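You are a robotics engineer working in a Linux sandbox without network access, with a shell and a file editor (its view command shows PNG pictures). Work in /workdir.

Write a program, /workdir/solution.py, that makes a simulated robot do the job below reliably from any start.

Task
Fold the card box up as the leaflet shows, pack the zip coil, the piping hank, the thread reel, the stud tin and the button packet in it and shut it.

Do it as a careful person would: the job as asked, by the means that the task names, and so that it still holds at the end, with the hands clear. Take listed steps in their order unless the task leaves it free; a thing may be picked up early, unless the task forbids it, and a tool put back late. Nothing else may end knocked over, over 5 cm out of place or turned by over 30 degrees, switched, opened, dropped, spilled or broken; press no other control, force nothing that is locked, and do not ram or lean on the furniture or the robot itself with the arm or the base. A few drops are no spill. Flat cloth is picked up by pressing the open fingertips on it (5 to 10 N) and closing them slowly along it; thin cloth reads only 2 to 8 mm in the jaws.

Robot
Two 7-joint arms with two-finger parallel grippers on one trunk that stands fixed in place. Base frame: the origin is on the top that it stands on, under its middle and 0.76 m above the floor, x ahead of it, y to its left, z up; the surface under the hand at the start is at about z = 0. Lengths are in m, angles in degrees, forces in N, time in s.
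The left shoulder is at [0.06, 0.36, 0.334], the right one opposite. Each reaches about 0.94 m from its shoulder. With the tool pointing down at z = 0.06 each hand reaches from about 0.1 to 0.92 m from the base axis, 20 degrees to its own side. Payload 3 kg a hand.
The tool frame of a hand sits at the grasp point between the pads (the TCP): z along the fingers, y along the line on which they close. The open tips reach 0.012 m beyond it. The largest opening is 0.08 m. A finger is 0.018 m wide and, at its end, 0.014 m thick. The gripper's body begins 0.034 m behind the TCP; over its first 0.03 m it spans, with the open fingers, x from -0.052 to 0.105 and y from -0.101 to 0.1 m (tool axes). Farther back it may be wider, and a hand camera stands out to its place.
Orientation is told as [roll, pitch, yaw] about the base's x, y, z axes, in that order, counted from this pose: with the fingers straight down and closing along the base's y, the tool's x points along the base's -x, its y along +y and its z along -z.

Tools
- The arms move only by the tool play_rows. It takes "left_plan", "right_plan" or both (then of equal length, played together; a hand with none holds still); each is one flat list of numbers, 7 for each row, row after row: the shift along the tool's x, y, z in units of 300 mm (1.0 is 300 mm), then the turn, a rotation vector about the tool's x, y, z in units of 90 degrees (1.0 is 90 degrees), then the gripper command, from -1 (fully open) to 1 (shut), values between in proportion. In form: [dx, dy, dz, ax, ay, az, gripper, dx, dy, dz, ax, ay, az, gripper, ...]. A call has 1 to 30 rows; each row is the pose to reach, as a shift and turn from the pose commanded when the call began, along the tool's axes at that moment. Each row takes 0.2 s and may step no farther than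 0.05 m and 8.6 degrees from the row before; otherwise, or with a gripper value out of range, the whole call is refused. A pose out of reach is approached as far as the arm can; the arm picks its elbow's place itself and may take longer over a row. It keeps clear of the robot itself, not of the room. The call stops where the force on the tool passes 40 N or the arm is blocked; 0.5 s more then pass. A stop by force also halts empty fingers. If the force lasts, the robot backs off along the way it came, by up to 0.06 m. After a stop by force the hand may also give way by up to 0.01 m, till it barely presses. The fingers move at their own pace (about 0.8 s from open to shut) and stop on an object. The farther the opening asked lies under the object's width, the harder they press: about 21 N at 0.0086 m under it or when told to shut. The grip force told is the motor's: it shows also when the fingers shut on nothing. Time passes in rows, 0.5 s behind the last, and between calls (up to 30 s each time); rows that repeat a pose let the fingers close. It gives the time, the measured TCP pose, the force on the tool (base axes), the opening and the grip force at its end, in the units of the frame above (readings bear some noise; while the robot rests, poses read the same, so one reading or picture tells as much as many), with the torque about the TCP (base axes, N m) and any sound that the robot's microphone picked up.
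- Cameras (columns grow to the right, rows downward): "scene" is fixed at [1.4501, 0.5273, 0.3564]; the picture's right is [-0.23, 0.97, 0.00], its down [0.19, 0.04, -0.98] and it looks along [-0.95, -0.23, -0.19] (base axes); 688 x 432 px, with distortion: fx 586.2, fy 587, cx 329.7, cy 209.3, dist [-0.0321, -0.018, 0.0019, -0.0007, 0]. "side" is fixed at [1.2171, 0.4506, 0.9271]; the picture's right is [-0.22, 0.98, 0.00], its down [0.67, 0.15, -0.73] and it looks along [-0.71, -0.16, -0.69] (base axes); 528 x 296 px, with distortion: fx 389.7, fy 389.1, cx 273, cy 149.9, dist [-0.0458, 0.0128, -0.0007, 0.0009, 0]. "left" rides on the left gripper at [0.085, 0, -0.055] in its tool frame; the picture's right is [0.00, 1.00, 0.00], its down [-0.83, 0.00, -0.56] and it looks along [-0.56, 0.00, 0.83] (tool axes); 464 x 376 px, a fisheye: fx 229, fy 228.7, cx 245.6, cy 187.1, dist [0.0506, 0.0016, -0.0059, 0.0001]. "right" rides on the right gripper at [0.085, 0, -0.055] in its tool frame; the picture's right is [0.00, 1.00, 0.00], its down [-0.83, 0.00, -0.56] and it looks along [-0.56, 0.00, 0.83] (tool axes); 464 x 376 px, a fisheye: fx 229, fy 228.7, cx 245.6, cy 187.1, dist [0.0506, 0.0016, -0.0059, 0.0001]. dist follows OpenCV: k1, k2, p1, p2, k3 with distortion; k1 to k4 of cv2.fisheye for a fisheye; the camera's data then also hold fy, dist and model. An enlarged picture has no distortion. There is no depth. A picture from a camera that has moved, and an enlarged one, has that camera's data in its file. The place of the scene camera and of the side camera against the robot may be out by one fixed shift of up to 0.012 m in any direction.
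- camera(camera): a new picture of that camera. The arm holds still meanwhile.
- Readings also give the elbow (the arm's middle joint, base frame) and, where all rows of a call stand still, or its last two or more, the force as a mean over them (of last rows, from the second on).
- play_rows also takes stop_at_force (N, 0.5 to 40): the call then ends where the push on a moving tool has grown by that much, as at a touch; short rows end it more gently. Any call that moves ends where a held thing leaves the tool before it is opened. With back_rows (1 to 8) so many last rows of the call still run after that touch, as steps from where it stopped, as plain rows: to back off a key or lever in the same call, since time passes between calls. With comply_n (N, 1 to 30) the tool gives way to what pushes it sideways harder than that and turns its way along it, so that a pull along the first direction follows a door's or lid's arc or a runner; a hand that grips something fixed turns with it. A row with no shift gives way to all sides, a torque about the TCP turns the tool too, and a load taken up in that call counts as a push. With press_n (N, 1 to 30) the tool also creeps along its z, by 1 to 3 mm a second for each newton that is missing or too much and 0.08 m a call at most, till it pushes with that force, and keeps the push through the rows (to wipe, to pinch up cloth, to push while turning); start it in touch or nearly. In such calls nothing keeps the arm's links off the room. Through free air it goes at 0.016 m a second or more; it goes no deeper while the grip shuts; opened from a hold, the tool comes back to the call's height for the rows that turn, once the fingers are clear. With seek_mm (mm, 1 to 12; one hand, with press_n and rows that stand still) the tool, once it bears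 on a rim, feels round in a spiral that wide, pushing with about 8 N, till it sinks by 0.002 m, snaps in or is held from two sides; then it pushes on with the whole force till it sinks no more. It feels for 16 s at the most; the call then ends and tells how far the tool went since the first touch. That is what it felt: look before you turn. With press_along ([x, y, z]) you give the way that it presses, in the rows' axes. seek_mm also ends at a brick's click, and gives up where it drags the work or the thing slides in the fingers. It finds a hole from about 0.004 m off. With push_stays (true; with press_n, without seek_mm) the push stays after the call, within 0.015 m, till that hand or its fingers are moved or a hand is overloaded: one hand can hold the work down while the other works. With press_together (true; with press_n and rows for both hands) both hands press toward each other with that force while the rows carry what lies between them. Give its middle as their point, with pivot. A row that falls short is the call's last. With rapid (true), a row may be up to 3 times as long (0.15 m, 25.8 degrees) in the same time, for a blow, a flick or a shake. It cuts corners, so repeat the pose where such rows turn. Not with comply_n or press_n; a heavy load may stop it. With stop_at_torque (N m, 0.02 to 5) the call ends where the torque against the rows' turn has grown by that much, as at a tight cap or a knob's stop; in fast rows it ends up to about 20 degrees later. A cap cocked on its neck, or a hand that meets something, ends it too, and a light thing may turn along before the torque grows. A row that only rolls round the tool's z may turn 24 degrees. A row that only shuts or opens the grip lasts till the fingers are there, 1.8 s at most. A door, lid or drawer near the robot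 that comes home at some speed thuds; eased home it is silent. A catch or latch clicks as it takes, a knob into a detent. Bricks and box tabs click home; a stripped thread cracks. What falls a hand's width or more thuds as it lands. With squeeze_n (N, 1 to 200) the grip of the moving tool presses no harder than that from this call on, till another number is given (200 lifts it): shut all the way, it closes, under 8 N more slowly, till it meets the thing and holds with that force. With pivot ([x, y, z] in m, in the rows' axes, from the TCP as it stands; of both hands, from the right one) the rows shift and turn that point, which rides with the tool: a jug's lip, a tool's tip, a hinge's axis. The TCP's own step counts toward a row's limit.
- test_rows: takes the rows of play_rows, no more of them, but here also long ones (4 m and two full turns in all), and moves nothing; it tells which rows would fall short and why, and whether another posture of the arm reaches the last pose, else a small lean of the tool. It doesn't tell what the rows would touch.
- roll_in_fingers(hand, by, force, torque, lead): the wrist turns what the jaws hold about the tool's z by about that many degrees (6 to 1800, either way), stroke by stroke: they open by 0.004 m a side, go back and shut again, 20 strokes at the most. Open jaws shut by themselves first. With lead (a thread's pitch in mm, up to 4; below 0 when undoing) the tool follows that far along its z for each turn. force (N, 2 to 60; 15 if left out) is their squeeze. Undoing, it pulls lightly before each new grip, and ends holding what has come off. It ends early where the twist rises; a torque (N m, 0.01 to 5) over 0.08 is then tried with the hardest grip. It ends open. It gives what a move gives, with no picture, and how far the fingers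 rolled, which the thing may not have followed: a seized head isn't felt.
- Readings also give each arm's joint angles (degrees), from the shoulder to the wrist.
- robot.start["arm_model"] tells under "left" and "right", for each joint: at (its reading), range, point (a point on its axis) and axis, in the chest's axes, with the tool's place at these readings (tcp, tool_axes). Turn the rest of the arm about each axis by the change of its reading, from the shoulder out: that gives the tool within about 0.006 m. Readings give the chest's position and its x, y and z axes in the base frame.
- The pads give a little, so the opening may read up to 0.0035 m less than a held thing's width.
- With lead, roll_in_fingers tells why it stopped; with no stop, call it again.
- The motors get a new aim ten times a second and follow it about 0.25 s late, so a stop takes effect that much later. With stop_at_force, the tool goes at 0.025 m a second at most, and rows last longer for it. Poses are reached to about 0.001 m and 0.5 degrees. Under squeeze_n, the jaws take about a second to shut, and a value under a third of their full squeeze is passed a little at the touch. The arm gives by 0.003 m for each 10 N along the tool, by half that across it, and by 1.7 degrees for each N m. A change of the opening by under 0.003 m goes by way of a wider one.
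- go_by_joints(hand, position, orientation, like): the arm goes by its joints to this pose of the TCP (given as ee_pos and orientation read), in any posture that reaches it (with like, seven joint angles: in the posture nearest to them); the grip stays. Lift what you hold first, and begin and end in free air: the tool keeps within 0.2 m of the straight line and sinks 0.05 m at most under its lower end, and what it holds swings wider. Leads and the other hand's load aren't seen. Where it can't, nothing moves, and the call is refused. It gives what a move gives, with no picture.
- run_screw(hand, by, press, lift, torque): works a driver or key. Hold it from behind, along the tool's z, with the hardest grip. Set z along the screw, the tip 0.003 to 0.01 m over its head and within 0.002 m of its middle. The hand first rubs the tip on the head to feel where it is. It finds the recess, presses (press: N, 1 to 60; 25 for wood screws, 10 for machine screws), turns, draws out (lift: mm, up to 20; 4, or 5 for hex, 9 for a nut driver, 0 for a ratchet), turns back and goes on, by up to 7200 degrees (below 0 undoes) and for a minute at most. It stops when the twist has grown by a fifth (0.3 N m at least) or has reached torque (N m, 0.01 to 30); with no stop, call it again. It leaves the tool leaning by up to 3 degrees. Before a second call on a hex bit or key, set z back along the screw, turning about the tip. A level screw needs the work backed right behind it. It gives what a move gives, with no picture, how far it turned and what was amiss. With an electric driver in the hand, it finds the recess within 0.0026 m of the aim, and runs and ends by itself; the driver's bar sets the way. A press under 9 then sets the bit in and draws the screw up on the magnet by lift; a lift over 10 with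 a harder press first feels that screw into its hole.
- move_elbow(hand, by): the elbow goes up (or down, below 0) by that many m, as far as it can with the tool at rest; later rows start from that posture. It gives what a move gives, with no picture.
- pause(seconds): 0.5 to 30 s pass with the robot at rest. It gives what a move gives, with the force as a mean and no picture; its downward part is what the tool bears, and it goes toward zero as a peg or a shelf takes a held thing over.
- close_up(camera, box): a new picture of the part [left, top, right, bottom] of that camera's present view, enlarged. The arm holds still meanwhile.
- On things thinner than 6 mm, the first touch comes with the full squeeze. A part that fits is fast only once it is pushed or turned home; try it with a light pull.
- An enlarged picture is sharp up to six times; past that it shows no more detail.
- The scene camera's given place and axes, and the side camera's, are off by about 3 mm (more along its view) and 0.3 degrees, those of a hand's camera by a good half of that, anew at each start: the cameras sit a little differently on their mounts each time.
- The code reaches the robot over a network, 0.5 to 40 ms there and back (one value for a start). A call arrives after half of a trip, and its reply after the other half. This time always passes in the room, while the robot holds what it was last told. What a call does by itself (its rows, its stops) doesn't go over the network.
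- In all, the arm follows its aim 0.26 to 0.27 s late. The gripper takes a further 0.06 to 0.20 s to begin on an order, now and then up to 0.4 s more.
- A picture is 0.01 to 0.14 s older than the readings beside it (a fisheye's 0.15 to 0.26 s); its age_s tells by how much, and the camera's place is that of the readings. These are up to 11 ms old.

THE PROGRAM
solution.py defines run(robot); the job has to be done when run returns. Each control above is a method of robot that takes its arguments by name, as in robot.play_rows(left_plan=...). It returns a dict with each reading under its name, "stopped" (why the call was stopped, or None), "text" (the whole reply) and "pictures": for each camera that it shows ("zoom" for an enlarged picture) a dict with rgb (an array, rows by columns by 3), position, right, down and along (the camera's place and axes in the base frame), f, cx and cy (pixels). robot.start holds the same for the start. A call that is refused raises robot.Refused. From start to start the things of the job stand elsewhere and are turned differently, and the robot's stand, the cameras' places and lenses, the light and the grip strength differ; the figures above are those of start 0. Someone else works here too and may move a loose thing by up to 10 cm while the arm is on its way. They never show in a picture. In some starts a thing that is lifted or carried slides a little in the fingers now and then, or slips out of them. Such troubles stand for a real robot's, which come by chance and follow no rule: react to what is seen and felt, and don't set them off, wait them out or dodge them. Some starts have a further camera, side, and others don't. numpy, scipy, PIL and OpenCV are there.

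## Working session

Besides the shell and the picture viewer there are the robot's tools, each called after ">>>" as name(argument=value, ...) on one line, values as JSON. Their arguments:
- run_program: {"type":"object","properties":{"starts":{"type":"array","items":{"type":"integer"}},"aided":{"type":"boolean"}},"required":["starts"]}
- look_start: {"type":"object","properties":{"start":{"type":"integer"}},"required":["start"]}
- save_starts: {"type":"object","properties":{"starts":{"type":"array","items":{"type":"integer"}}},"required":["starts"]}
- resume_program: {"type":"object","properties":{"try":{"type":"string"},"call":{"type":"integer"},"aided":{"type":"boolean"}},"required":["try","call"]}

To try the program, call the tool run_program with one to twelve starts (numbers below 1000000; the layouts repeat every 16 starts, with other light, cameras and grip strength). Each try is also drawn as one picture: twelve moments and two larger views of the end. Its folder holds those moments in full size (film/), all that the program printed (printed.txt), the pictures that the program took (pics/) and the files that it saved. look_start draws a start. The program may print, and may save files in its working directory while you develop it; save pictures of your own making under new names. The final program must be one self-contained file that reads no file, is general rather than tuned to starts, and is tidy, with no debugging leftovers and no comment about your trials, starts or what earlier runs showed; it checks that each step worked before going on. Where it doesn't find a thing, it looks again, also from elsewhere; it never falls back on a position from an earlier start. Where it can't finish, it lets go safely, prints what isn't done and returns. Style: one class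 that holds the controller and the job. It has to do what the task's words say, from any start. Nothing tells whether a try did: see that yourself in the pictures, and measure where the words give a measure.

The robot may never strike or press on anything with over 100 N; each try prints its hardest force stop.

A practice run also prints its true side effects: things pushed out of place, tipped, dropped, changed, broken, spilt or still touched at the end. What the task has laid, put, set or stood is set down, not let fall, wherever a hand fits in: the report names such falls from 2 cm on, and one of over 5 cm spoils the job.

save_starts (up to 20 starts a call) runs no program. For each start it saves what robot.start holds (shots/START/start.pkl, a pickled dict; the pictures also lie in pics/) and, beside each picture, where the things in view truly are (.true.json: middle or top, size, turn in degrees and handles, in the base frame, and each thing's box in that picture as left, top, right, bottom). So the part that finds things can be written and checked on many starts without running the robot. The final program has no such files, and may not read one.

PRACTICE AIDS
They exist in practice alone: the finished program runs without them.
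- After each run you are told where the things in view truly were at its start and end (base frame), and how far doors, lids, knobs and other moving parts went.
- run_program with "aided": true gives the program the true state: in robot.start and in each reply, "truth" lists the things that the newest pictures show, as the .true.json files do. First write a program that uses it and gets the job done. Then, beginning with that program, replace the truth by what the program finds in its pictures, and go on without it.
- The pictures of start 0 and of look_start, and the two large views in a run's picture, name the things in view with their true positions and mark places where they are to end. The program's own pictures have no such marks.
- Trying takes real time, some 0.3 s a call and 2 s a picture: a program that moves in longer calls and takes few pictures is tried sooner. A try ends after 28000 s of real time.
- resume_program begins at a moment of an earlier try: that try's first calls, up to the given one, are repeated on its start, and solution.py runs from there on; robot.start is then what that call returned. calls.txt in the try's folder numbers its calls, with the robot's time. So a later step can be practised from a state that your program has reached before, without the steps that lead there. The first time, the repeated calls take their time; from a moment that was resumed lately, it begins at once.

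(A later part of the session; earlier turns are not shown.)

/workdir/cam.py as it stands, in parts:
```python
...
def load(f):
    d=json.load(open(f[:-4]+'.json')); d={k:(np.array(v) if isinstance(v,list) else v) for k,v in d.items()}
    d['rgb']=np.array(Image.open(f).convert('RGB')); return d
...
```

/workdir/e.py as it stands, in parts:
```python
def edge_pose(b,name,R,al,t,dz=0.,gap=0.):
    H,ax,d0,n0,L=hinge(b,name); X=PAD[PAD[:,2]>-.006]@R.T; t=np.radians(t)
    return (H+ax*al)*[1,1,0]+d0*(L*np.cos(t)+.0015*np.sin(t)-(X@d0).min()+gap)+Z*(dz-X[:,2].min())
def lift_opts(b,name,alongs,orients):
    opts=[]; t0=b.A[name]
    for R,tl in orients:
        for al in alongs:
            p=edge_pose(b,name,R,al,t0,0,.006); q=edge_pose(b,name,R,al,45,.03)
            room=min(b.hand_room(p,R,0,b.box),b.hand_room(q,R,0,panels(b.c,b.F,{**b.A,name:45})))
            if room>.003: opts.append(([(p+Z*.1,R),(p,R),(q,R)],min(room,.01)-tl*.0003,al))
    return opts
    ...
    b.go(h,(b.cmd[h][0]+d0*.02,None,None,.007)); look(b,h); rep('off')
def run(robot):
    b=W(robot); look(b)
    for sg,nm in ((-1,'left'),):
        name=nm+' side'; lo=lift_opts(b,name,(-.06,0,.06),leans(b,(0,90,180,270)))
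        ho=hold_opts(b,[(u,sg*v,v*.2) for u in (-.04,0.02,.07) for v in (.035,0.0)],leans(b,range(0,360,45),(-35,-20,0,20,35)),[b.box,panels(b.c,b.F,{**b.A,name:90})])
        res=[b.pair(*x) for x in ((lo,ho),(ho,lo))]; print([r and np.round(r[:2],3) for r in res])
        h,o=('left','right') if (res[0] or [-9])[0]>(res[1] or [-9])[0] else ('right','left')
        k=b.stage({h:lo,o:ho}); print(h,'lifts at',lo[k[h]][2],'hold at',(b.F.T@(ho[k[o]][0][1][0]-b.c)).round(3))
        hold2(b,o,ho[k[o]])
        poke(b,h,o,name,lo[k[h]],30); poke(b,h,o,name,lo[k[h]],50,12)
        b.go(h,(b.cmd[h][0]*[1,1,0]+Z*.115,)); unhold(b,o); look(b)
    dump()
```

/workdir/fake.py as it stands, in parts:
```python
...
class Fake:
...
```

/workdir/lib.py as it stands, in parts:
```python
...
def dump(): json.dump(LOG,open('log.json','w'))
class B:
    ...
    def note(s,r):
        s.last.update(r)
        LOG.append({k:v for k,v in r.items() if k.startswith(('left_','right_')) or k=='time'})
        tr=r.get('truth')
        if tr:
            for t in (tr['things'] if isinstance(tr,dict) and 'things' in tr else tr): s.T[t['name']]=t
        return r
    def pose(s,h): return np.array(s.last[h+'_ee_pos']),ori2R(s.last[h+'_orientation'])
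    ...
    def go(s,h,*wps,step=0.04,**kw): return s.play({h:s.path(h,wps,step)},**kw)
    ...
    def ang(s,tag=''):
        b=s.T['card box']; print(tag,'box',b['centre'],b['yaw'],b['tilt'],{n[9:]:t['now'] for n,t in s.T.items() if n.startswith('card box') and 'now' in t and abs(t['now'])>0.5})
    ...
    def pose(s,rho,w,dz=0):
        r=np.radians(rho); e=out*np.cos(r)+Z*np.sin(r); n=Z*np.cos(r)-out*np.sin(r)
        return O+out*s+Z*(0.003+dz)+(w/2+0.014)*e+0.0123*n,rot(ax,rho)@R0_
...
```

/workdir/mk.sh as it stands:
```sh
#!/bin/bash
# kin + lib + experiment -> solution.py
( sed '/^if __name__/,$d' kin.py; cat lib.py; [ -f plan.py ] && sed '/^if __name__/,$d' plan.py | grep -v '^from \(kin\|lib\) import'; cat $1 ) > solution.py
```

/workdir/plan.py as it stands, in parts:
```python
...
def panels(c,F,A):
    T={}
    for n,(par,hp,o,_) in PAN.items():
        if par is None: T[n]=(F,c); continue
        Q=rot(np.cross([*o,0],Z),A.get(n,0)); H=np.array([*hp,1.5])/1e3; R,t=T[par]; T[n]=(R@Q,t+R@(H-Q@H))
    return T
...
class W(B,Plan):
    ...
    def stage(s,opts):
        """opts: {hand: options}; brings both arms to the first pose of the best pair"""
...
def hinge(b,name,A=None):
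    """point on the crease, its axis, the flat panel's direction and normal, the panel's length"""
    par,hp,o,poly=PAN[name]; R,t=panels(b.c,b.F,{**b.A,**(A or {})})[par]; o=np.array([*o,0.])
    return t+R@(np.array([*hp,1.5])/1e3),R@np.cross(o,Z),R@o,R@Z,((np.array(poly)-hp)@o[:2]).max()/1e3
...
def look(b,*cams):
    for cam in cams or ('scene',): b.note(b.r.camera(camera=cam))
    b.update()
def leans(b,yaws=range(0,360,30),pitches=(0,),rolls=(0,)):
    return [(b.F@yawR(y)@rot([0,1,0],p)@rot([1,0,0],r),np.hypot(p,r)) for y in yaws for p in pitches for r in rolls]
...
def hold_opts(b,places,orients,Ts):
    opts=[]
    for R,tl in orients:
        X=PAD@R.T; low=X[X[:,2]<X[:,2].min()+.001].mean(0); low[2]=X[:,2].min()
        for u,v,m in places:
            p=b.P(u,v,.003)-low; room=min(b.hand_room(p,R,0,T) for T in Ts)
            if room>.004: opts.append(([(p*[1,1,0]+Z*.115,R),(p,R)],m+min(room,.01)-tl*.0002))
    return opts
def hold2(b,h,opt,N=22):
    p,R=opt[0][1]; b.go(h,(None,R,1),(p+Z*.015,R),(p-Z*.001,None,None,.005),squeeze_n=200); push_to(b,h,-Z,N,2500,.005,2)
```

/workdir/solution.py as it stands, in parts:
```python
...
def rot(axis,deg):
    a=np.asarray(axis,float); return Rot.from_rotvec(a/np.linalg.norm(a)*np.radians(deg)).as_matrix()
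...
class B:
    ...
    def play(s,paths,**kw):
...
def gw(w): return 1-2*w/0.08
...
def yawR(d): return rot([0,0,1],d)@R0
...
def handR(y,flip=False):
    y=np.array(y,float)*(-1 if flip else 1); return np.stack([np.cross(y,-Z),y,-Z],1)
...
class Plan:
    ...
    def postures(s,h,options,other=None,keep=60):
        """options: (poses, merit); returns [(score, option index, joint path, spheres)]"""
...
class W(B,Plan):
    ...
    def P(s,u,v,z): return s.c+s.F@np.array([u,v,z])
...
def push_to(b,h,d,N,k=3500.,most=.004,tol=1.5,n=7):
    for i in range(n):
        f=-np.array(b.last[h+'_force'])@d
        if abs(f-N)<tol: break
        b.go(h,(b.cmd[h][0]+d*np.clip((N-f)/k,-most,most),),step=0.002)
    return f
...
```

```bash
cd /workdir; cat > lg.py <<'EOF'
import json,sys,numpy as np
L=json.load(open(f'runs/{sys.argv[1]}/log.json')); a,b=int(sys.argv[2]),int(sys.argv[3])
for i in range(a,min(b,len(L))):
    l=L[i]
    if 'left_force' not in l: continue
    print(i,l['time'],*[f"{h[0].upper()} {(np.array(l[h+'_ee_pos'])*1e3).round(1).tolist()} {l[h+'_orientation']} F{l[h+'_force']} w{l[h+'_grip_width']}" for h in (sys.argv[4:] or ('left','right'))])
EOF
python3 lg.py 028_start0 5 34; grep -n "STOP" -B1 -A1 runs/028_start0/printed.txt | head -3
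```

```text
5 16.6 L [318.6, 248.6, 17.5] [-0.1, -19.9, -138.1] F[-1.0, 0.4, 4.0] w0.0 R [183.2, 88.5, 112.5] [0.2, -0.1, -93.1] F[0.0, 0.1, 0.3] w0.08
6 17.7 L [318.6, 248.6, 17.2] [-0.1, -19.9, -138.1] F[-4.8, -1.5, 22.8] w0.0 R [183.3, 88.4, 112.6] [0.2, -0.1, -93.1] F[-0.5, -1.0, 0.4] w0.08
7 19.3 L [318.6, 248.6, 17.2] [0.0, -19.9, -138.1] F[-5.5, -1.9, 22.7] w0.0 R [182.1, 91.7, 12.7] [0.1, 0.2, -93.1] F[0.3, 0.4, 0.6] w0.0002
8 20.0 L [318.6, 248.6, 17.2] [-0.1, -19.9, -138.1] F[-5.0, -1.4, 22.1] w0.0 R [183.0, 92.0, 12.4] [0.1, 0.2, -93.1] F[-0.8, -0.3, 2.6] w0.0002
9 21.3 L [318.7, 248.6, 17.2] [0.0, -19.9, -138.1] F[-4.8, -1.3, 21.9] w0.0 R [183.8, 94.2, 12.3] [0.0, 0.0, -93.1] F[0.1, -1.8, 2.8] w0.0002
10 22.3 L [320.0, 249.3, 18.1] [0.0, -19.7, -138.2] F[0.8, 0.0, 0.5] w0.0 R [184.1, 95.7, 12.5] [0.0, 0.0, -93.1] F[-0.5, -0.1, 0.4] w0.0002
11 23.4 L [319.7, 249.2, 17.6] [0.0, -19.8, -138.2] F[0.7, -0.1, 0.6] w0.0 R [184.4, 99.9, 12.3] [0.0, 0.0, -93.1] F[0.4, -0.2, 0.1] w0.0002
12 24.6 L [319.7, 249.2, 17.6] [0.0, -19.8, -138.2] F[1.2, 0.6, -0.5] w0.0 R [183.5, 102.9, 13.4] [0.0, 0.0, -93.1] F[-0.8, -0.6, 0.6] w0.0002
13 25.7 L [319.7, 249.2, 17.6] [0.0, -19.8, -138.2] F[-0.3, 0.5, 0.4] w0.0 R [185.0, 107.1, 12.1] [0.0, -0.1, -93.1] F[-0.4, -3.1, 2.6] w0.0002
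14 26.6 L [319.7, 249.2, 17.6] [0.0, -19.8, -138.2] F[-0.1, -0.7, 0.0] w0.0 R [185.5, 110.3, 12.4] [0.0, 0.0, -93.1] F[0.0, 0.2, 0.3] w0.0002
15 27.7 L [319.7, 249.2, 17.6] [0.0, -19.8, -138.2] F[-0.6, -0.5, -0.7] w0.0 R [185.7, 114.3, 12.4] [0.0, 0.0, -93.1] F[0.3, 0.0, -0.2] w0.0002
16 29.1 L [319.7, 249.2, 17.6] [0.0, -19.8, -138.2] F[0.1, -0.5, 1.0] w0.0 R [184.2, 116.4, 27.7] [0.1, 0.0, -93.1] F[0.3, -0.3, -0.1] w0.0002
18 30.4 L [319.7, 249.2, 17.6] [0.0, -19.8, -138.2] F[-0.5, 0.3, 1.6] w0.0 R [185.1, 140.2, 40.8] [0.0, -0.2, -93.1] F[-0.1, 0.4, 0.2] w0.0002
20 31.7 L [319.7, 249.2, 17.6] [0.0, -19.8, -138.2] F[-0.7, 0.7, 1.0] w0.0 R [184.7, 120.1, 41.3] [0.0, -0.2, -93.1] F[0.6, 0.8, 0.2] w0.0002
22 33.0 L [319.7, 249.2, 17.6] [0.0, -19.8, -138.2] F[-0.3, -1.0, 0.3] w0.0 R [182.5, 108.7, 13.2] [0.0, -0.2, -93.1] F[0.2, -0.7, -0.2] w0.0002
23 33.8 L [319.7, 249.2, 17.6] [0.0, -19.8, -138.2] F[-1.4, 0.0, 1.8] w0.0 R [182.5, 108.8, 12.4] [0.0, -0.2, -93.1] F[0.3, -0.8, 1.2] w0.0002
24 34.5 L [319.7, 249.2, 17.6] [0.0, -19.8, -138.2] F[-0.9, 1.3, 1.7] w0.0 R [182.5, 108.8, 12.4] [0.0, -0.1, -93.1] F[-0.7, -0.6, 2.3] w0.0002
25 35.6 L [319.7, 249.2, 17.6] [0.0, -19.8, -138.2] F[0.2, 0.4, 0.9] w0.0 R [183.8, 111.2, 12.5] [0.0, -0.1, -93.1] F[0.7, 0.8, -0.1] w0.0002
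26 36.6 L [319.7, 249.2, 17.6] [0.0, -19.8, -138.2] F[-1.2, -0.6, 3.4] w0.0 R [183.9, 114.7, 12.5] [0.0, -0.1, -93.1] F[0.3, 0.0, -0.9] w0.0002
27 37.5 L [319.6, 249.2, 17.6] [0.0, -19.8, -138.2] F[0.4, -0.3, -0.1] w0.0 R [183.4, 118.5, 12.7] [0.0, -0.1, -93.1] F[-0.5, -0.1, 0.4] w0.0002
28 38.4 L [319.7, 249.2, 17.6] [0.0, -19.8, -138.2] F[-0.1, 0.0, 0.5] w0.0 R [184.3, 121.4, 12.3] [0.0, -0.2, -93.1] F[0.9, -1.1, 0.3] w0.0002
29 39.4 L [319.7, 249.2, 17.6] [0.0, -19.8, -138.2] F[0.1, -0.5, 0.6] w0.0 R [183.8, 124.0, 12.5] [0.0, -0.2, -93.1] F[0.3, -1.3, 0.5] w0.0002
30 40.3 L [319.7, 249.2, 17.6] [0.0, -19.8, -138.2] F[0.7, -0.6, 0.1] w0.0 R [183.2, 127.9, 12.4] [0.0, -0.1, -93.1] F[0.9, 0.7, 0.0] w0.0002
31 41.2 L [319.7, 249.2, 17.6] [0.0, -19.8, -138.2] F[-0.1, -0.2, 0.8] w0.0 R [184.3, 131.6, 12.3] [0.0, -0.2, -93.1] F[-0.6, -3.2, 4.3] w0.0002
32 42.5 L [319.7, 249.2, 17.6] [0.0, -19.8, -138.2] F[0.3, 0.3, 0.7] w0.0 R [185.1, 135.7, 35.9] [0.0, -0.1, -93.1] F[0.6, 0.8, -0.1] w0.0002
4-   down F [-0.8 -0.3  2.6] H [-4.9 -1.7 22.1] tip out -1.1 z 0.1  box [0.252, 0.255, 0.002] 87.0 0 {}
5:STOP stopped in row 2 (left hand): the force on the tool passed its limit at 40 N (the readings
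6-   in F [ 0.3  0.  -0.2] H [-0.6 -0.5 -0.7] tip out -23.5 z 0.1  box [0.255, 0.273, 0.002] 86.0 0 {}
```

```bash
cd /workdir; cp e.py e_poke.py; python3 - <<'EOF'
s=open('/workdir/e.py').read()
a=s.index('def run(')
s=s[:a]+'''def run(robot):
    b=W(robot); look(b); sg=-1; name='left side'; lo=lift_opts(b,name,(0,.06),leans(b,(0,90,180,270)))
    ho=hold_opts(b,[(u,sg*v,v*.2) for u in (-.04,0.02,.05) for v in (.035,0.0)],leans(b,range(0,360,45),(-35,-20,0,20,35)),[b.box,panels(b.c,b.F,{**b.A,name:90})])
    h,o='right','left'; k=b.stage({h:lo,o:ho}); print(h,'lifts at',lo[k[h]][2],'hold at',(b.F.T@(ho[k[o]][0][1][0]-b.c)).round(3))
    hold2(b,o,ho[k[o]],18); opt=lo[k[h]]
    R=opt[0][0][1]; al=opt[2]; H,ax,d0,n0,L=hinge(b,name); p=edge_pose(b,name,R,al,0,0,.0)
    po=b.pose(o)[0]
    def rep(tag): print('  ',tag,'F',(b.F.T@b.last[h+'_force']).round(1),'H',(b.F.T@b.last[o+'_force']).round(1),'cmd',(b.F.T@(b.cmd[h][0]-p)*1e3).round(1),'is',(b.F.T@(b.pose(h)[0]-p)*1e3).round(1),'hold',(b.F.T@(b.pose(o)[0]-po)*1e3).round(1))
    b.go(h,(p+d0*.003+Z*.04,R,1),(p+d0*.003+Z*.008,),(p+d0*.003+Z*.0006,None,None,.004)); b.note(robot.pause(seconds=1)); rep('down')
    for i in range(16):
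        r=b.go(h,(b.cmd[h][0]-d0*.0007,),step=.00025); rep(i)
        if r['stopped']: print(r['text']); break
        if b.last[h+'_force']@d0>16: break
    b.note(robot.pause(seconds=2)); rep('wait')
    p1=b.cmd[h][0]
    for i in range(1,15):
        t=np.radians(i*2); r=b.go(h,(p1+Z*L*np.sin(t)-d0*(L*(1-np.cos(t))),),step=.0007); rep(i*2)
        if r['stopped']: print(r['text']); break
    look(b,h); b.ang()
    dump()
'''
open('/workdir/e.py','w').write(s)
EOF
./mk.sh e.py; python3 fake.py 0 | tail -1
```

```text
 box [0.252, 0.255, 0.002] 87.0 0 {}
```

>>> run_program(starts=[0], aided=true)

```text
start 0: the program crashed; ended at 1 s after 2 calls; force stops 0; side effects: none; picture: runs/029_start0/film.png
truly, at the start (base frame, m): card box middle [0.252, 0.255, 0.002], turned 87.0 degrees; zip coil middle [0.609, 0.349, 0.017], turned 171.0 degrees; card box inside top [0.251, 0.255, 0.003], turned 87.0 degrees; piping hank middle [0.595, 0.26, 0.016], turned 171.0 degrees; thread reel middle [0.528, 0.322, 0.018], turned 171.0 degrees; stud tin middle [0.512, 0.213, 0.015], turned 171.0 degrees; button packet middle [0.58, 0.166, 0.016], turned 171.0 degrees; card box right front ear middle [0.371, 0.377, 0.002], turned to -0.0 degrees (shut 90.0, open 0.0); card box right side middle [0.258, 0.383, 0.002], turned to 0.0 degrees (shut 90.0, open 0.0); card box left front ear middle [0.359, 0.122, 0.002], turned to -0.0 degrees (shut 90.0, open 0.0); card box inner wall middle [0.425, 0.247, 0.002], turned to -0.0 degrees (shut 90.0, open 0.0); card box wall top middle [0.395, 0.248, 0.002], turned to -0.0 degrees (shut 90.0, open 0.0); card box front wall middle [0.366, 0.249, 0.002], turned to -0.0 degrees (shut 90.0, open 0.0);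 leaflet middle [0.301, -0.117, 0.133], turned 172.0 degrees; notions tray middle [0.559, 0.266, 0.006], turned 171.0 degrees; card box right back ear middle [0.146, 0.388, 0.002], turned to 0.0 degrees (shut 90.0, open 0.0)
truly, at the end (base frame, m): card box middle [0.252, 0.255, 0.002], turned 87.0 degrees; zip coil middle [0.609, 0.349, 0.017], turned 171.0 degrees; card box inside top [0.251, 0.255, 0.003], turned 87.0 degrees; piping hank middle [0.595, 0.26, 0.016], turned 171.0 degrees; thread reel middle [0.528, 0.322, 0.018], turned 171.0 degrees; stud tin middle [0.512, 0.213, 0.015], turned 171.0 degrees; button packet middle [0.58, 0.166, 0.016], turned 171.0 degrees; card box right front ear middle [0.371, 0.377, 0.002], turned to -0.0 degrees (shut 90.0, open 0.0); card box right side middle [0.258, 0.383, 0.002], turned to 0.0 degrees (shut 90.0, open 0.0); card box left front ear middle [0.359, 0.122, 0.002], turned to -0.0 degrees (shut 90.0, open 0.0); card box inner wall middle [0.425, 0.247, 0.002], turned to -0.0 degrees (shut 90.0, open 0.0); card box wall top middle [0.395, 0.248, 0.002], turned to -0.0 degrees (shut 90.0, open 0.0); card box front wall middle [0.366, 0.249, 0.002], turned to -0.0 degrees (shut 90.0, open 0.0); leaflet middle [0.301, -0.117, 0.133], turned 172.0 degrees; notions tray middle [0.559, 0.266, 0.006], turned 171.0 degrees; card box right back ear middle [0.146, 0.388, 0.002], turned to 0.0 degrees (shut 90.0, open 0.0)
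truly, parts that move: card box right front ear turns from 90 (shut) to 0 (open) degrees: -0 at the start, -0 to -0 on the way, -0 at the end; card box right side turns from 90 (shut) to 0 (open) degrees: 0 at the start, 0 to 0 on the way, 0 at the end; card box left front ear turns from 90 (shut) to 0 (open) degrees: -0 at the start, -0 to -0 on the way, -0 at the end; card box inner wall turns from 90 (shut) to 0 (open) degrees: -0 at the start, -0 to -0 on the way, -0 at the end; card box wall top turns from 90 (shut) to 0 (open) degrees: -0 at the start, -0 to -0 on the way, -0 at the end; card box front wall turns from 90 (shut) to 0 (open) degrees: -0 at the start, -0 to -0 on the way, -0 at the end; card box right back ear turns from 90 (shut) to 0 (open) degrees: 0 at the start, 0 to 0 on the way, 0 at the end
stage clear 0.005 {'left': [0.0, -0.0, -93.0], 'right': [0.0, 0.0, 87.0]} 0.4s
Traceback (most recent call last):
  File "solution.py", line 440, in run
    h,o='right','left'; k=b.stage({h:lo,o:ho}); print(h,'lifts at',lo[k[h]][2],'hold at',(b.F.T@(ho[k[o]][0][1][0]-b.c)).round(3))
                          ~~~~~~~^^^^^^^^^^^^^
  File "solution.py", line 331, in stage
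    s.travel(h,goal[h]); s.travel(o,goal[o]); break
    ~~~~~~~~^^^^^^^^^^^
  File "solution.py", line 316, in travel
    rep=s.note(s.r.go_by_joints(hand=h,position=list(T[:3,3]),orientation=list(R2ori(T[:3,:3])),like=q2a(h,x))); s.cmd[h]=(T[:3,3],T[:3,:3])
               ~~~~~~~~~~~~~~~~^^^^^^^^^^^^^^^^^^^^^^^^^^^^^^^^^^^^^^^^^^^^^^^^^^^^^^^^^^^^^^^^^^^^^^^^^^^^^^^
Refused: it found no way there; nothing moved
```

```bash
cd /workdir; cat runs/029_start0/calls.txt; ls runs/029_start0; cat > t.py <<'EOF'
import solution
from solution import *
from fake import Fake
class F2(Fake):
    def go_by_joints(s,hand,position,orientation,like):
        print(hand,np.round(position,3),np.round(orientation),np.round(like),'from',np.round(s.st[hand+'_joint angles'])); return Fake.go_by_joints(s,hand,position,orientation,like)
solution.run(F2(0))
EOF
python3 t.py | head -5; python3 -c "
import pickle
s=pickle.load(open('shots/0/start.pkl','rb'))
for h in ('left','right'): print([j['range'] for j in s['arm_model'][h]['joints']] if isinstance(s['arm_model'][h],dict) and 'joints' in s['arm_model'][h] else s['arm_model'][h])"
```

```text
1 0.1 s camera
calls.txt
film
film.png
pics
printed.txt
solution.py
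stage clear 0.005 {'left': [0.0, -0.0, -93.0], 'right': [0.0, 0.0, 87.0]} 0.4s
left [0.3   0.217 0.115] [  0.  -0. -93.] [ 89. -44. -81. 171. -72.  46. -16.] from [-21. -33.   5. 162.   3.  51. -19.]
right [0.494 0.055 0.316] [ 7. -9. 25.] [ 49.   5.  -6. 118.   5.  46.  14.] from [ 43.  14.   4. 108.  -1.  58.  48.]
right [0.29  0.032 0.282] [ 10. -13.  54.] [ 58. -18.  -0. 150.  17.  35. -10.] from [ 49.   5.  -6. 118.   5.  46.  14.]
right [0.243 0.086 0.112] [ 0.  0. 87.] [ 67.  12.   1. 141.  -0.  27. -19.] from [ 58. -18.  -0. 150.  17.  35. -10.]
{'at': [-21.12, -33.08, 4.62, 162.3, 3.26, 50.74, -19.28], 'range': [[-164.0, 164.0], [-99.0, 99.0], [-164.0, 164.0], [6.0, 174.0], [-164.0, 164.0], [-33.0, 179.0], [-209.0, 119.0]], 'point': [[0.06, 0.36, 0.0], [0.06, 0.36, 0.0], [-0.1009, 0.2979, 0.2648], [-0.0342, 0.3165, 0.3097], [0.2971, 0.4276, 0.1304], [0.2971, 0.4276, 0.1304], [0.3802, 0.4567, 0.0234]], 'axis': [[0.0, 0.0, -1.0], [-0.3603, 0.9328, 0.0], [0.5091, 0.1966, -0.838], [-0.2962, 0.9541, 0.0439], [-0.7307, -0.256, 0.6329], [-0.3307, 0.9438, 0.0], [0.0, 0.0, 1.0]], 'slides': [False, False, False, False, False, False, False], 'tcp': [0.3802, 0.4567, -0.0766], 'tool_axes': [[-1.0, -0.0005, 0.0], [-0.0005, 1.0, 0.0], [0.0, 0.0, -1.0]]}
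{'at': [43.22, 14.1, 4.32, 108.14, -1.24, 57.81, 48.05], 'range': [[-164.0, 164.0], [-99.0, 99.0], [-164.0, 164.0], [6.0, 174.0], [-164.0, 164.0], [-33.0, 179.0], [-209.0, 119.0]], 'point': [[0.06, -0.36, 0.0], [0.06, -0.36, 0.0], [0.1161, -0.3073, 0.3065], [0.17, -0.2481, 0.2865], [0.4178, 0.0251, 0.1517], [0.4178, 0.0251, 0.1517], [0.4766, 0.0906, 0.0447]], 'axis': [[0.0, 0.0, 1.0], [-0.6847, 0.7288, 0.0], [0.1775, 0.1668, 0.9699], [-0.7361, 0.6767, 0.0184], [0.5655, 0.6296, -0.5328], [-0.7439, 0.6683, 0.0], [0.0, 0.0, -1.0]], 'slides': [False, False, False, False, False, False, False], 'tcp': [0.4766, 0.0906, -0.0553], 'tool_axes': [[-1.0, -0.0004, 0.0], [-0.0004, 1.0, 0.0], [0.0, 0.0, -1.0]]}
```

```bash
cd /workdir; sed -i "s/for u in (-.04,0.02,.05)/for u in (.07,)/; s/lift_opts(b,name,(0,.06)/lift_opts(b,name,(.06,)/" e.py; ./mk.sh e.py; python3 t.py | head -5
```

```text
stage clear 0.022 {'left': [0.0, -20.0, -138.0], 'right': [0.0, 0.0, -93.0]} 0.2s
left [0.319 0.248 0.115] [   0.  -20. -138.] [ -22.  -14.   43.  168.   44.   42. -156.] from [-21. -33.   5. 162.   3.  51. -19.]
right [ 0.347 -0.051  0.272] [  13.   -2. -150.] [  54.  -14.   -3.  142.  -14.   58. -151.] from [ 43.  14.   4. 108.  -1.  58.  48.]
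right [0.183 0.089 0.112] [  0.   0. -93.] [  63.   10.   11.  144.   -5.   26. -189.] from [  54.  -14.   -3.  142.  -14.   58. -151.]
right lifts at 0.06 hold at [ 0.067 -0.003  0.018]
```

>>> run_program(starts=[0], aided=true)

```text
start 0: the program ran to its end; ended at 56 s after 41 calls; force stops 0; side effects: kit box is still touched; picture: runs/030_start0/film.png
truly, at the start (base frame, m): card box middle [0.252, 0.255, 0.002], turned 87.0 degrees; zip coil middle [0.609, 0.349, 0.017], turned 171.0 degrees; card box inside top [0.251, 0.255, 0.003], turned 87.0 degrees; piping hank middle [0.595, 0.26, 0.016], turned 171.0 degrees; thread reel middle [0.528, 0.322, 0.018], turned 171.0 degrees; stud tin middle [0.512, 0.213, 0.015], turned 171.0 degrees; button packet middle [0.58, 0.166, 0.016], turned 171.0 degrees; card box right front ear middle [0.371, 0.377, 0.002], turned to -0.0 degrees (shut 90.0, open 0.0); card box right side middle [0.258, 0.383, 0.002], turned to 0.0 degrees (shut 90.0, open 0.0); card box left front ear middle [0.359, 0.122, 0.002], turned to -0.0 degrees (shut 90.0, open 0.0); card box inner wall middle [0.425, 0.247, 0.002], turned to -0.0 degrees (shut 90.0, open 0.0); card box wall top middle [0.395, 0.248, 0.002], turned to -0.0 degrees (shut 90.0, open 0.0); card box front wall middle [0.366, 0.249, 0.002], turned to -0.0 degrees (shut 90.0, open 0.0); leaflet middle [0.301, -0.117, 0.133], turned 172.0 degrees; notions tray middle [0.559, 0.266, 0.006], turned 171.0 degrees; card box right back ear middle [0.146, 0.388, 0.002], turned to 0.0 degrees (shut 90.0, open 0.0)
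truly, at the end (base frame, m): card box middle [0.255, 0.259, 0.002], turned 85.0 degrees; zip coil middle [0.609, 0.349, 0.017], turned 171.0 degrees; card box inside top [0.253, 0.259, 0.003], turned 85.0 degrees; piping hank middle [0.595, 0.26, 0.016], turned 171.0 degrees; thread reel middle [0.528, 0.322, 0.018], turned 171.0 degrees; stud tin middle [0.512, 0.213, 0.015], turned 171.0 degrees; button packet middle [0.58, 0.166, 0.016], turned 171.0 degrees; card box front wall middle [0.368, 0.25, 0.002], turned to 0.1 degrees (shut 90.0, open 0.0); card box left back ear middle [0.132, 0.141, 0.002], turned to 0.0 degrees (shut 90.0, open 0.0); card box left side middle [0.244, 0.131, 0.002], turned to 0.0 degrees (shut 90.0, open 0.0); card box wall top middle [0.398, 0.247, 0.002], turned to -0.0 degrees (shut 90.0, open 0.0); card box inner wall middle [0.427, 0.245, 0.002], turned to -0.0 degrees (shut 90.0, open 0.0); card box left front ear middle [0.356, 0.122, 0.002], turned to 0.0 degrees (shut 90.0, open 0.0); card box right front ear middle [0.378, 0.377, 0.002], turned to 0.1 degrees (shut 90.0, open 0.0); card box right side middle [0.266, 0.387, 0.002], turned to 0.0 degrees (shut 90.0, open 0.0); card box back wall middle [0.142, 0.269, 0.002], turned to 0.0 degrees (shut 90.0, open 0.0)
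truly, parts that move: card box right front ear turns from 90 (shut) to 0 (open) degrees: -0 at the start, -0 to 0.1 on the way, 0.1 at the end; card box right side turns from 90 (shut) to 0 (open) degrees: 0 at the start, 0 to 0 on the way, 0 at the end; card box left front ear turns from 90 (shut) to 0 (open) degrees: -0 at the start, -0 to -0 on the way, 0 at the end; card box inner wall turns from 90 (shut) to 0 (open) degrees: -0 at the start, -0 to -0 on the way, -0 at the end; card box wall top turns from 90 (shut) to 0 (open) degrees: -0 at the start, -0 to -0 on the way, -0 at the end; card box front wall turns from 90 (shut) to 0 (open) degrees: -0 at the start, -0 to 0.1 on the way, 0.1 at the end; card box right back ear turns from 90 (shut) to 0 (open) degrees: 0 at the start, 0 to 0 on the way, 0 at the end; card box left side turns from 90 (shut) to 0 (open) degrees: 0 at the start, 0 to 8.5 on the way, 0 at the end
0.1] H [-3.1 -0.4 18.5] cmd [-0.   2.6  0.6] is [0.  1.3 0.1] hold [1.  0.4 0. ]
   8 F [ 0.9 -4.3 -0.2] H [-2.5  0.6 17.8] cmd [-0.   3.3  0.6] is [-0.2  2.   0.6] hold [1.2 0.6 0. ]
   9 F [-1.5 -4.3  1.1] H [-2.2  1.2 17.9] cmd [-0.   4.   0.6] is [-0.5  2.8  0.6] hold [1.4 0.8 0. ]
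   10 F [-1.5 -5.4  0.2] H [-1.7  1.2 18.2] cmd [-0.   4.7  0.6] is [-0.5  2.8  0.2] hold [1.4 0.8 0. ]
   11 F [-2.2 -5.7  0.3] H [-1.3  1.1 18.1] cmd [-0.   5.4  0.6] is [-0.8  3.5  0.4] hold [1.4 0.8 0.2]
   12 F [-0.9 -6.2 -0.5] H [-0.8  1.7 18.2] cmd [-0.   6.1  0.6] is [-1.   4.   0.5] hold [1.6 0.9 0.2]
   13 F [-2.4 -8.4  2.6] H [-0.7  2.9 17.8] cmd [-0.   6.8  0.6] is [-1.3  5.2  0.2] hold [2.  1.3 0.1]
   14 F [-2.9 -8.6  2.3] H [-0.4  2.2 17.9] cmd [-0.   7.5  0.6] is [-1.3  5.3  0.2] hold [2.1 1.4 0.1]
   15 F [-4.5 -8.6  4. ] H [ 0.3  3.8 17.3] cmd [-0.   8.2  0.6] is [-1.5  5.8  0.1] hold [2.3 1.6 0.1]
   wait F [-4.7 -9.5  3.9] H [ 1.1  4.3 17. ] cmd [-0.   8.2  0.6] is [-1.4  5.9  0.1] hold [2.4 1.6 0.1]
   2 F [-4.3 -6.3 -1.5] H [ 1.4  4.2 17. ] cmd [-0.   8.2  2.4] is [-1.4  5.9  0.6] hold [2.4 1.6 0.1]
   4 F [-2.9 -3.4 -1.7] H [ 0.9  4.7 17.1] cmd [-0.   8.3  4.3] is [-1.4  6.2  3.2] hold [2.4 1.6 0.1]
   6 F [-0.2 -5.4 -1.1] H [ 1.6  3.8 18.1] cmd [-0.   8.5  6.1] is [-1.5  6.4  4.1] hold [2.4 1.6 0.1]
   8 F [-2.7 -6.  -1.8] H [ 1.4  4.3 16.5] cmd [-0.   8.7  8. ] is [-1.4  6.5  5.5] hold [2.4 1.6 0.1]
   10 F [-2.3 -5.6 -0.9] H [ 0.5  4.4 17.7] cmd [-0.   9.   9.8] is [-1.   7.1  7.8] hold [2.5 1.7 0.1]
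   12 F [-1.8 -5.6 -1.6] H [ 0.9  5.3 16.6] cmd [-0.   9.4 11.6] is [-1.   7.4  9.4] hold [2.4 1.7 0.1]
   14 F [ 0.  -0.6 -1.2] H [ 0.6  4.8 17.2] cmd [-0.   9.8 13.4] is [ 0.5  9.1 14.6] hold [2.4 1.7 0.1]
   16 F [0.1 0.1 0.1] H [ 1.   4.2 16.9] cmd [-0.  10.3 15.2] is [ 0.4  9.9 15.5] hold [2.4 1.7 0.1]
   18 F [ 0.5  0.  -0.4] H [ 0.9  4.7 16. ] cmd [-0.  10.8 17. ] is [ 0.1  9.8 16.5] hold [2.4 1.7 0.1]
   20 F [-0.4 -0.2  0.1] H [ 1.5  4.1 17.6] cmd [-0.  11.4 18.7] is [ 0.1  9.9 18.8] hold [2.4 1.6 0.1]
   22 F [ 0.3 -0.2 -0.4] H [ 0.4  2.7 17.4] cmd [-0.  12.1 20.5] is [ 0.7 12.  20.9] hold [2.4 1.6 0.1]
   24 F [0.4 0.  0.1] H [ 0.7  4.7 18.2] cmd [-0.  12.8 22.2] is [ 0.4 12.1 21.9] hold [2.4 1.6 0.1]
   26 F [ 0.6 -0.3  0. ] H [ 0.8  3.9 17.1] cmd [-0.  13.6 23.8] is [-1.1 14.6 23.2] hold [2.4 1.6 0.1]
   28 F [-0.3  0.4  0.3] H [ 0.6  4.  17.7] cmd [-0.  14.4 25.5] is [ 0.1 15.9 26. ] hold [2.4 1.6 0.1]
 box [0.255, 0.259, 0.002] 85.0 0 {}
```

```bash
cd /workdir
cat > t.py <<'EOF'
from solution import *
from fake import Fake
b=W(Fake(7)); b.leaf=(np.eye(3),np.array([5,5,5.]),np.zeros(3),np.ones(3)*.01)
# left arm: best clearance for tip at (x,y), for leans forward
for lean,kind in ((0,'x'),(15,'x'),(0,'y'),(20,'y'),(35,'y'),(45,'y')):
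    print(lean,kind)
    for y in (.44,.36,.28,.2):
        row=[]
        for x in np.arange(.16,.38,.03):
            opts=[]
            for yaw in ((90,270) if kind=='x' else (0,180)):
                R=rot([0,1,0],lean)@yawR(yaw); p=np.array([x,y,.014]); opts.append(([(p+Z*.09,R),(p,R),(p+[0,-.03,.035],R)],0))
            r=b.postures('left',opts,None,5)
            row.append('%5.0f(%3.0f,%3.0f)'%(max(a[0] for a in r)*1e3,*np.degrees(max(r,key=lambda a:a[0])[3][1][[2,4]])) if r else '     -        ')
        print(' y',y,*row)
EOF
python3 t.py
```

```text
0 x
 y 0.44      -              -              -              -              -            -8(124,101)    21(119, 99)    26(-57, 92)
 y 0.36      -              -              -              -              -              -            10(121, 99)    26(122, 94)
 y 0.28      -              -              -              -              -            -9(124,101)    19(124, 96)    26(133, 88)
 y 0.2      -              -              -              -             2(123,100)    26(116,101)    26(-59, 93)    26( -0,-14)
15 x
 y 0.44      -              -              -              -            17(111, 95)    22(125, 70)    22(-22, 36)    22(-29, 39)
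 y 0.36      -              -              -              -             5(113, 94)    22(116, 80)    22(-15, 19)    22(-137,-48)
 y 0.28      -              -              -            -7(119,105)    14(114, 90)    22(129, 61)    22( 17,-32)    22(141, 37)
 y 0.2    -9(-51,-121)      -            -3(-63, 94)    22(-65, 96)    22(129, 60)    22( 21,-46)    22(-38, 30)    22(-23,  8)
0 y
 y 0.44      -              -              -              -              -            -8(124,101)    21(119, 99)    26(123, 92)
 y 0.36      -              -              -              -              -              -            10(121, 99)    26(122, 94)
 y 0.28      -              -              -              -              -            -9(124,101)    19(124, 96)    26(-47, 88)
 y 0.2      -              -              -              -             2(123,100)    26(116,101)    26(-47, 87)    26( -0,-14)
20 y
 y 0.44      -              -              -             9(112, 96)    18(121, 70)    18(-22, 35)    18(-135,-38)    18(-141,-29)
 y 0.36      -              -              -            -4(114, 93)    18(113, 88)    18( 22,-21)    18(-29, 26)    18(-143,-34)
 y 0.28      -              -              -             7(117, 97)    18(-60, 69)    18( 18,-31)    18(-28, 14)    18(-122,-62)
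 y 0.2      -           -11(-58,102)    12(-63, 92)    18(122, 67)    18( 25,-48)    18(-132,-59)    18(-121,-68)    18(  4,-21)
35 y
 y 0.44      -             3(116, 95)    -1( 25,  5)     3(-37, 41)     3(  5, 12)     3(-12, 20)     3(-41, 37)     3( 31,-12)
 y 0.36      -            -2(119, 90)     3(117, 71)     3(-26, 18)     3(-130,-40)     3(-125,-46)     3(-42, 31)     3( 35,-24)
 y 0.28      -             3(-60, 85)     3(-32,  3)     3( 35,-39)     3(-133,-46)     3(-144,-35)     3(-32, 12)     3(-39, 20)
 y 0.2     3(122, 83)     3(-39,-15)     3( 36,-52)     3(-134,-54)     3(-47, 18)     3( 31,-40)     3(-39, 12)     3(-33,  8)
45 y
 y 0.44   -11(124, 66)   -11(-132,-31)   -11( -7, 22)   -11( 45,-23)   -11(-42, 39)   -11( 36,-13)   -11( 40,-18)   -11(-32, 28)
 y 0.36   -11(122, 70)   -11(-25, 19)   -11( 31,-22)   -11(-34, 23)   -11( 20,-12)   -11( 38,-25)   -11(-38, 25)   -11(-33, 21)
 y 0.28   -11(-54, 58)   -11( 38,-45)   -11(-135,-46)   -11(  6,-19)   -11(-40, 17)   -11( 36,-33)   -11(-36, 15)   -11(-32, 12)
 y 0.2   -11(-129,-66)   -11(-33,-14)   -11(137,  4)   -11(-41,  5)   -11(-29, -4)   -11(-38,  7)   -11(-45, 17)   -11(-43, 17)
```

```bash
cd /workdir; cat > e.py <<'EOF'
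TH=.0145; TIP=.0123; PH=.0178
def corner(L,t): t=np.radians(t); return np.array([L*np.cos(t)+.0015*np.sin(t),.0015+L*np.sin(t)-.0015*np.cos(t)])
def opening(L,t,rho,a):
    r=np.radians(rho); e=np.array([np.cos(r),np.sin(r)]); n=np.array([-e[1],e[0]]); C=corner(L,t)-a
    d=np.array([np.cos(np.radians(t)),np.sin(np.radians(t))]); m=np.array([d[1],-d[0]]); h=C@n
    if t-rho<90 and h<=PH: return C@e-TH
    k=PH if t-rho<90 else 0.
    return (C-k*n)@m/(e@m)-TH
def roll_for(L,t,a,h): C=corner(L,t)-a; return np.degrees(np.arctan2(C[1],C[0])-np.arcsin(h/np.linalg.norm(C)))
def stroke(L,t0,goal):
    """anchor, list of (angle, roll, opening)"""
    for s in np.arange(-L-.012,0,.0005):
        a=np.array([s,.003]); rho=min(max(roll_for(L,t0,a,.015),-2.2),26)
        if opening(L,t0,rho,a)<.076: break
    r=np.radians(rho); h=(corner(L,t0)-a)@[-np.sin(r),np.cos(r)]; out=[]
    for t in np.arange(t0,goal+.01,.5):
        rho=max(rho,roll_for(L,t,a,h)); 
        if h<.012 and rho>28: break
        rho=min(rho,27); w=opening(L,t,rho,a)
        if w<.009: break
        out.append((t,rho,w))
    return a,h,np.array(out)
def jaw_pose(O,out,R,a,rho,w,dz=0.):
    r=np.radians(rho); e=out*np.cos(r)+Z*np.sin(r); n=Z*np.cos(r)-out*np.sin(r)
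    return O+out*a[0]+Z*(a[1]+dz+TH*max(0,-np.sin(r)))+(w/2+TH)*e+TIP*n,rot(np.cross(out,Z),rho)@R
def crease_opts(b,name,alongs,goal):
    H,ax,d0,n0,L=hinge(b,name); a,h,S=stroke(L,b.A[name],goal); opts=[]
    for al in alongs:
        for flip in (0,1):
            O=(H+ax*al)*[1,1,0]; R=handR(d0,flip); P=[jaw_pose(O,d0,R,a,*S[i,1:]) for i in (0,len(S)//3,-1)]
            opts.append(([(P[0][0]*[1,1,0]+Z*.115,P[0][1])]+P,-abs(al)*.05,O,R))
    return opts
def crease(b,h,name,opt,goal,N=20,S=15,fine=False):
    H,ax,out,n0,L=hinge(b,name); a,hc,St=stroke(L,b.A[name],goal); O,R=opt[2:]
    print('crease %s %.1f -> %.1f anchor %.1f h %.1f'%(name,St[0,0],St[-1,0],a[0]*1e3,hc*1e3))
    def rep(tag):
        p,Q=b.pose(h); Lr=b.last; rho=np.degrees(np.arcsin(Q[:,2]@out)); w=Lr[h+'_grip_width']; d=p-jaw_pose(O,out,R,a,rho,w)[0]; look(b,h)
        print('  ',tag,'rho %.1f w %.1f g %.1f ds %.1f dz %.1f'%(rho,w*1e3,Lr[h+'_grasp_force'],d@out*1e3,d[2]*1e3),'Fs %.1f Fz %.1f T %.2f'%(np.array(Lr[h+'_force'])@out,Lr[h+'_force'][2],np.array(Lr[h+'_torque'])@ax),'now',b.A[name],'box',(b.c[:2]*1e3).round())
    w0=.0795; a0=a-[0,0]; p,Q=jaw_pose(O,out,R,a,St[0,1],w0)
    b.go(h,(p+Z*.06,Q,gw(w0)),(p+Z*.012,None,None,.012),(p+Z*.002,None,None,.004),(p-Z*.001,None,None,.001),squeeze_n=S)
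    push_to(b,h,-Z,N,3000,.004,2); dz=(b.cmd[h][0]-p)[2]; rep('pressed')
    under=lambda t,rho: np.interp(t-rho,[25,60],[.007 if hc<.012 else .005,.002])
    rows=[]; wc=w0; last=None; marks=[]
    for t,rho,w in St:
        q,Q=jaw_pose(O,out,R,a,rho,w,dz); u=w-under(t,rho)
        if last is None: wc=u; rows+=[(q,Q,gw(wc))]*3; marks+=[t]*3; last=(rho,w); continue
        if abs(rho-last[0])>=1.5 or last[1]-w>=.0017 or t==St[-1,0]:
            if wc-u>=.0031: wc=u
            rows.append((q,Q,gw(wc))); marks.append(t); last=(rho,w)
    cuts=[0,3]+list(range(3+(5 if fine else 15),len(rows),5 if fine else 15))+[len(rows)]
    for i,j in zip(cuts,cuts[1:]):
        r=b.play({h:rows[i:j]}); rep('plan %.0f'%marks[j-1])
        if r['stopped']: break
    else:
        back=St[St[:,0]>=max(.6*(St[-1,0]-10),St[0,0])-3][::-1]; rows=[]; last=back[0]
        for t,rho,w in back:
            if last[1]-rho>4 or w-last[2]>.004: rows.append((*jaw_pose(O,out,R,a,rho,w,dz*.6),gw(wc:=w if w-wc>.0031 else wc))); last=(t,rho,w)
        if rows: b.play({h:rows}); rep('back')
    p=b.pose(h)[0]; b.go(h,(p+Z*.003,None,None,.003)); b.go(h,(None,None,gw(.0795)),squeeze_n=200); b.go(h,(p+Z*.06,)); look(b,h); b.ang('released')
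def run(robot):
    b=W(robot); look(b); h='right'; name='left side'
    for k in range(5):
        if b.A[name]>84: break
        o=crease_opts(b,name,(0,),160); crease(b,h,name,o[b.stage({h:o})[h]],160,20 if b.A[name]<18 else 14,fine=k==0)
    dump()
EOF
./mk.sh e.py; python3 fake.py 0 | head -12; python3 -c "
from solution import *
for t0 in (0,3,10,20,25,48,76):
    a,h,S=stroke(.053,t0,165); print(t0,a,round(h,4),S[0].round(3),S[-1].round(3))"
```

```text
stage clear 0.026 {'left': [-0.0, 0.0, -0.0], 'right': [2.0, 0.0, -3.0]} 0.0s
crease left side 0.0 -> 50.5 anchor -37.0 h 0.5
   pressed rho -2.2 w 79.5 g 0.2 ds -0.0 dz -29.0 Fs 0.2 Fz -0.2 T 0.01 now 0.0 box [252. 255.]
   plan 0 rho -2.2 w 68.5 g 0.2 ds 3.4 dz -29.1 Fs 0.2 Fz -0.2 T 0.01 now 0.0 box [252. 255.]
   plan 15 rho 6.6 w 68.5 g 0.2 ds 3.0 dz -28.6 Fs 0.2 Fz -0.2 T 0.01 now 0.0 box [252. 255.]
   plan 30 rho 15.5 w 65.4 g 0.2 ds 3.3 dz -28.0 Fs 0.2 Fz -0.2 T 0.01 now 0.0 box [252. 255.]
   plan 44 rho 24.2 w 61.9 g 0.2 ds 3.1 dz -27.5 Fs 0.2 Fz -0.2 T 0.01 now 0.0 box [252. 255.]
   plan 50 rho 27.0 w 61.9 g 0.2 ds 2.2 dz -27.8 Fs 0.2 Fz -0.2 T 0.01 now 0.0 box [252. 255.]
   back rho 10.5 w 72.7 g 0.2 ds 0.6 dz -17.2 Fs 0.2 Fz -0.2 T 0.01 now 0.0 box [252. 255.]
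released box [0.252, 0.255, 0.002] 87.0 0 {}
stage clear 0.026 {'left': [-0.0, 0.0, -0.0], 'right': [2.0, -0.0, -3.0]} 0.0s
crease left side 0.0 -> 50.5 anchor -37.0 h 0.5
0 [-0.037  0.003] 0.0005 [ 0.    -2.2    0.076] [50.5   27.     0.067]
3 [-0.0375  0.003 ] 0.0033 [ 3.    -2.2    0.076] [54.    27.     0.066]
10 [-0.038  0.003] 0.0097 [10.    -2.2    0.076] [62.5   27.     0.063]
20 [-0.04   0.003] 0.015 [20.     0.138  0.076] [1.51e+02 2.70e+01 9.00e-03]
25 [-0.0405  0.003 ] 0.015 [25.     2.902  0.076] [1.515e+02 2.700e+01 9.000e-03]
48 [-0.047  0.003] 0.015 [48.    14.361  0.076] [1.575e+02 2.700e+01 9.000e-03]
76 [-0.0625  0.003 ] 0.015 [76.    23.397  0.076] [1.65e+02 2.70e+01 1.00e-02]
```

```bash
cd /workdir; python3 - <<'EOF'
s=open('/workdir/e.py').read()
s=s.replace("        if w<.009: break\n","""        r=np.radians(rho); X=np.outer(np.linspace(0,L,40),[np.cos(np.radians(t)),np.sin(np.radians(t))])+[0,.0015]-a
        y,z=X@[np.cos(r),np.sin(r)],X@[-np.sin(r),np.cos(r)]
        if w<.006 or ((y<TH+.002)&(z<PH+.001)).any(): break
""")
open('/workdir/e.py','w').write(s)
EOF
./mk.sh e.py; python3 -c "
from solution import *
for t0 in (0,3,10,20,25,48,70,76):
    a,h,S=stroke(.053,t0,165); print(t0,a,round(h,4),S[0].round(3),S[-1].round(3))"
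```

```text
0 [-0.037  0.003] 0.0005 [ 0.    -2.2    0.076] [50.5   27.     0.067]
3 [-0.0375  0.003 ] 0.0033 [ 3.    -2.2    0.076] [54.    27.     0.066]
10 [-0.038  0.003] 0.0097 [10.    -2.2    0.076] [62.5   27.     0.063]
20 [-0.04   0.003] 0.015 [20.     0.138  0.076] [1.425e+02 2.700e+01 1.300e-02]
25 [-0.0405  0.003 ] 0.015 [25.     2.902  0.076] [1.435e+02 2.700e+01 1.300e-02]
48 [-0.047  0.003] 0.015 [48.    14.361  0.076] [1.48e+02 2.70e+01 1.50e-02]
70 [-0.0585  0.003 ] 0.015 [70.    22.049  0.076] [1.58e+02 2.70e+01 1.50e-02]
76 [-0.0625  0.003 ] 0.015 [76.    23.397  0.076] [1.635e+02 2.700e+01 1.100e-02]
```

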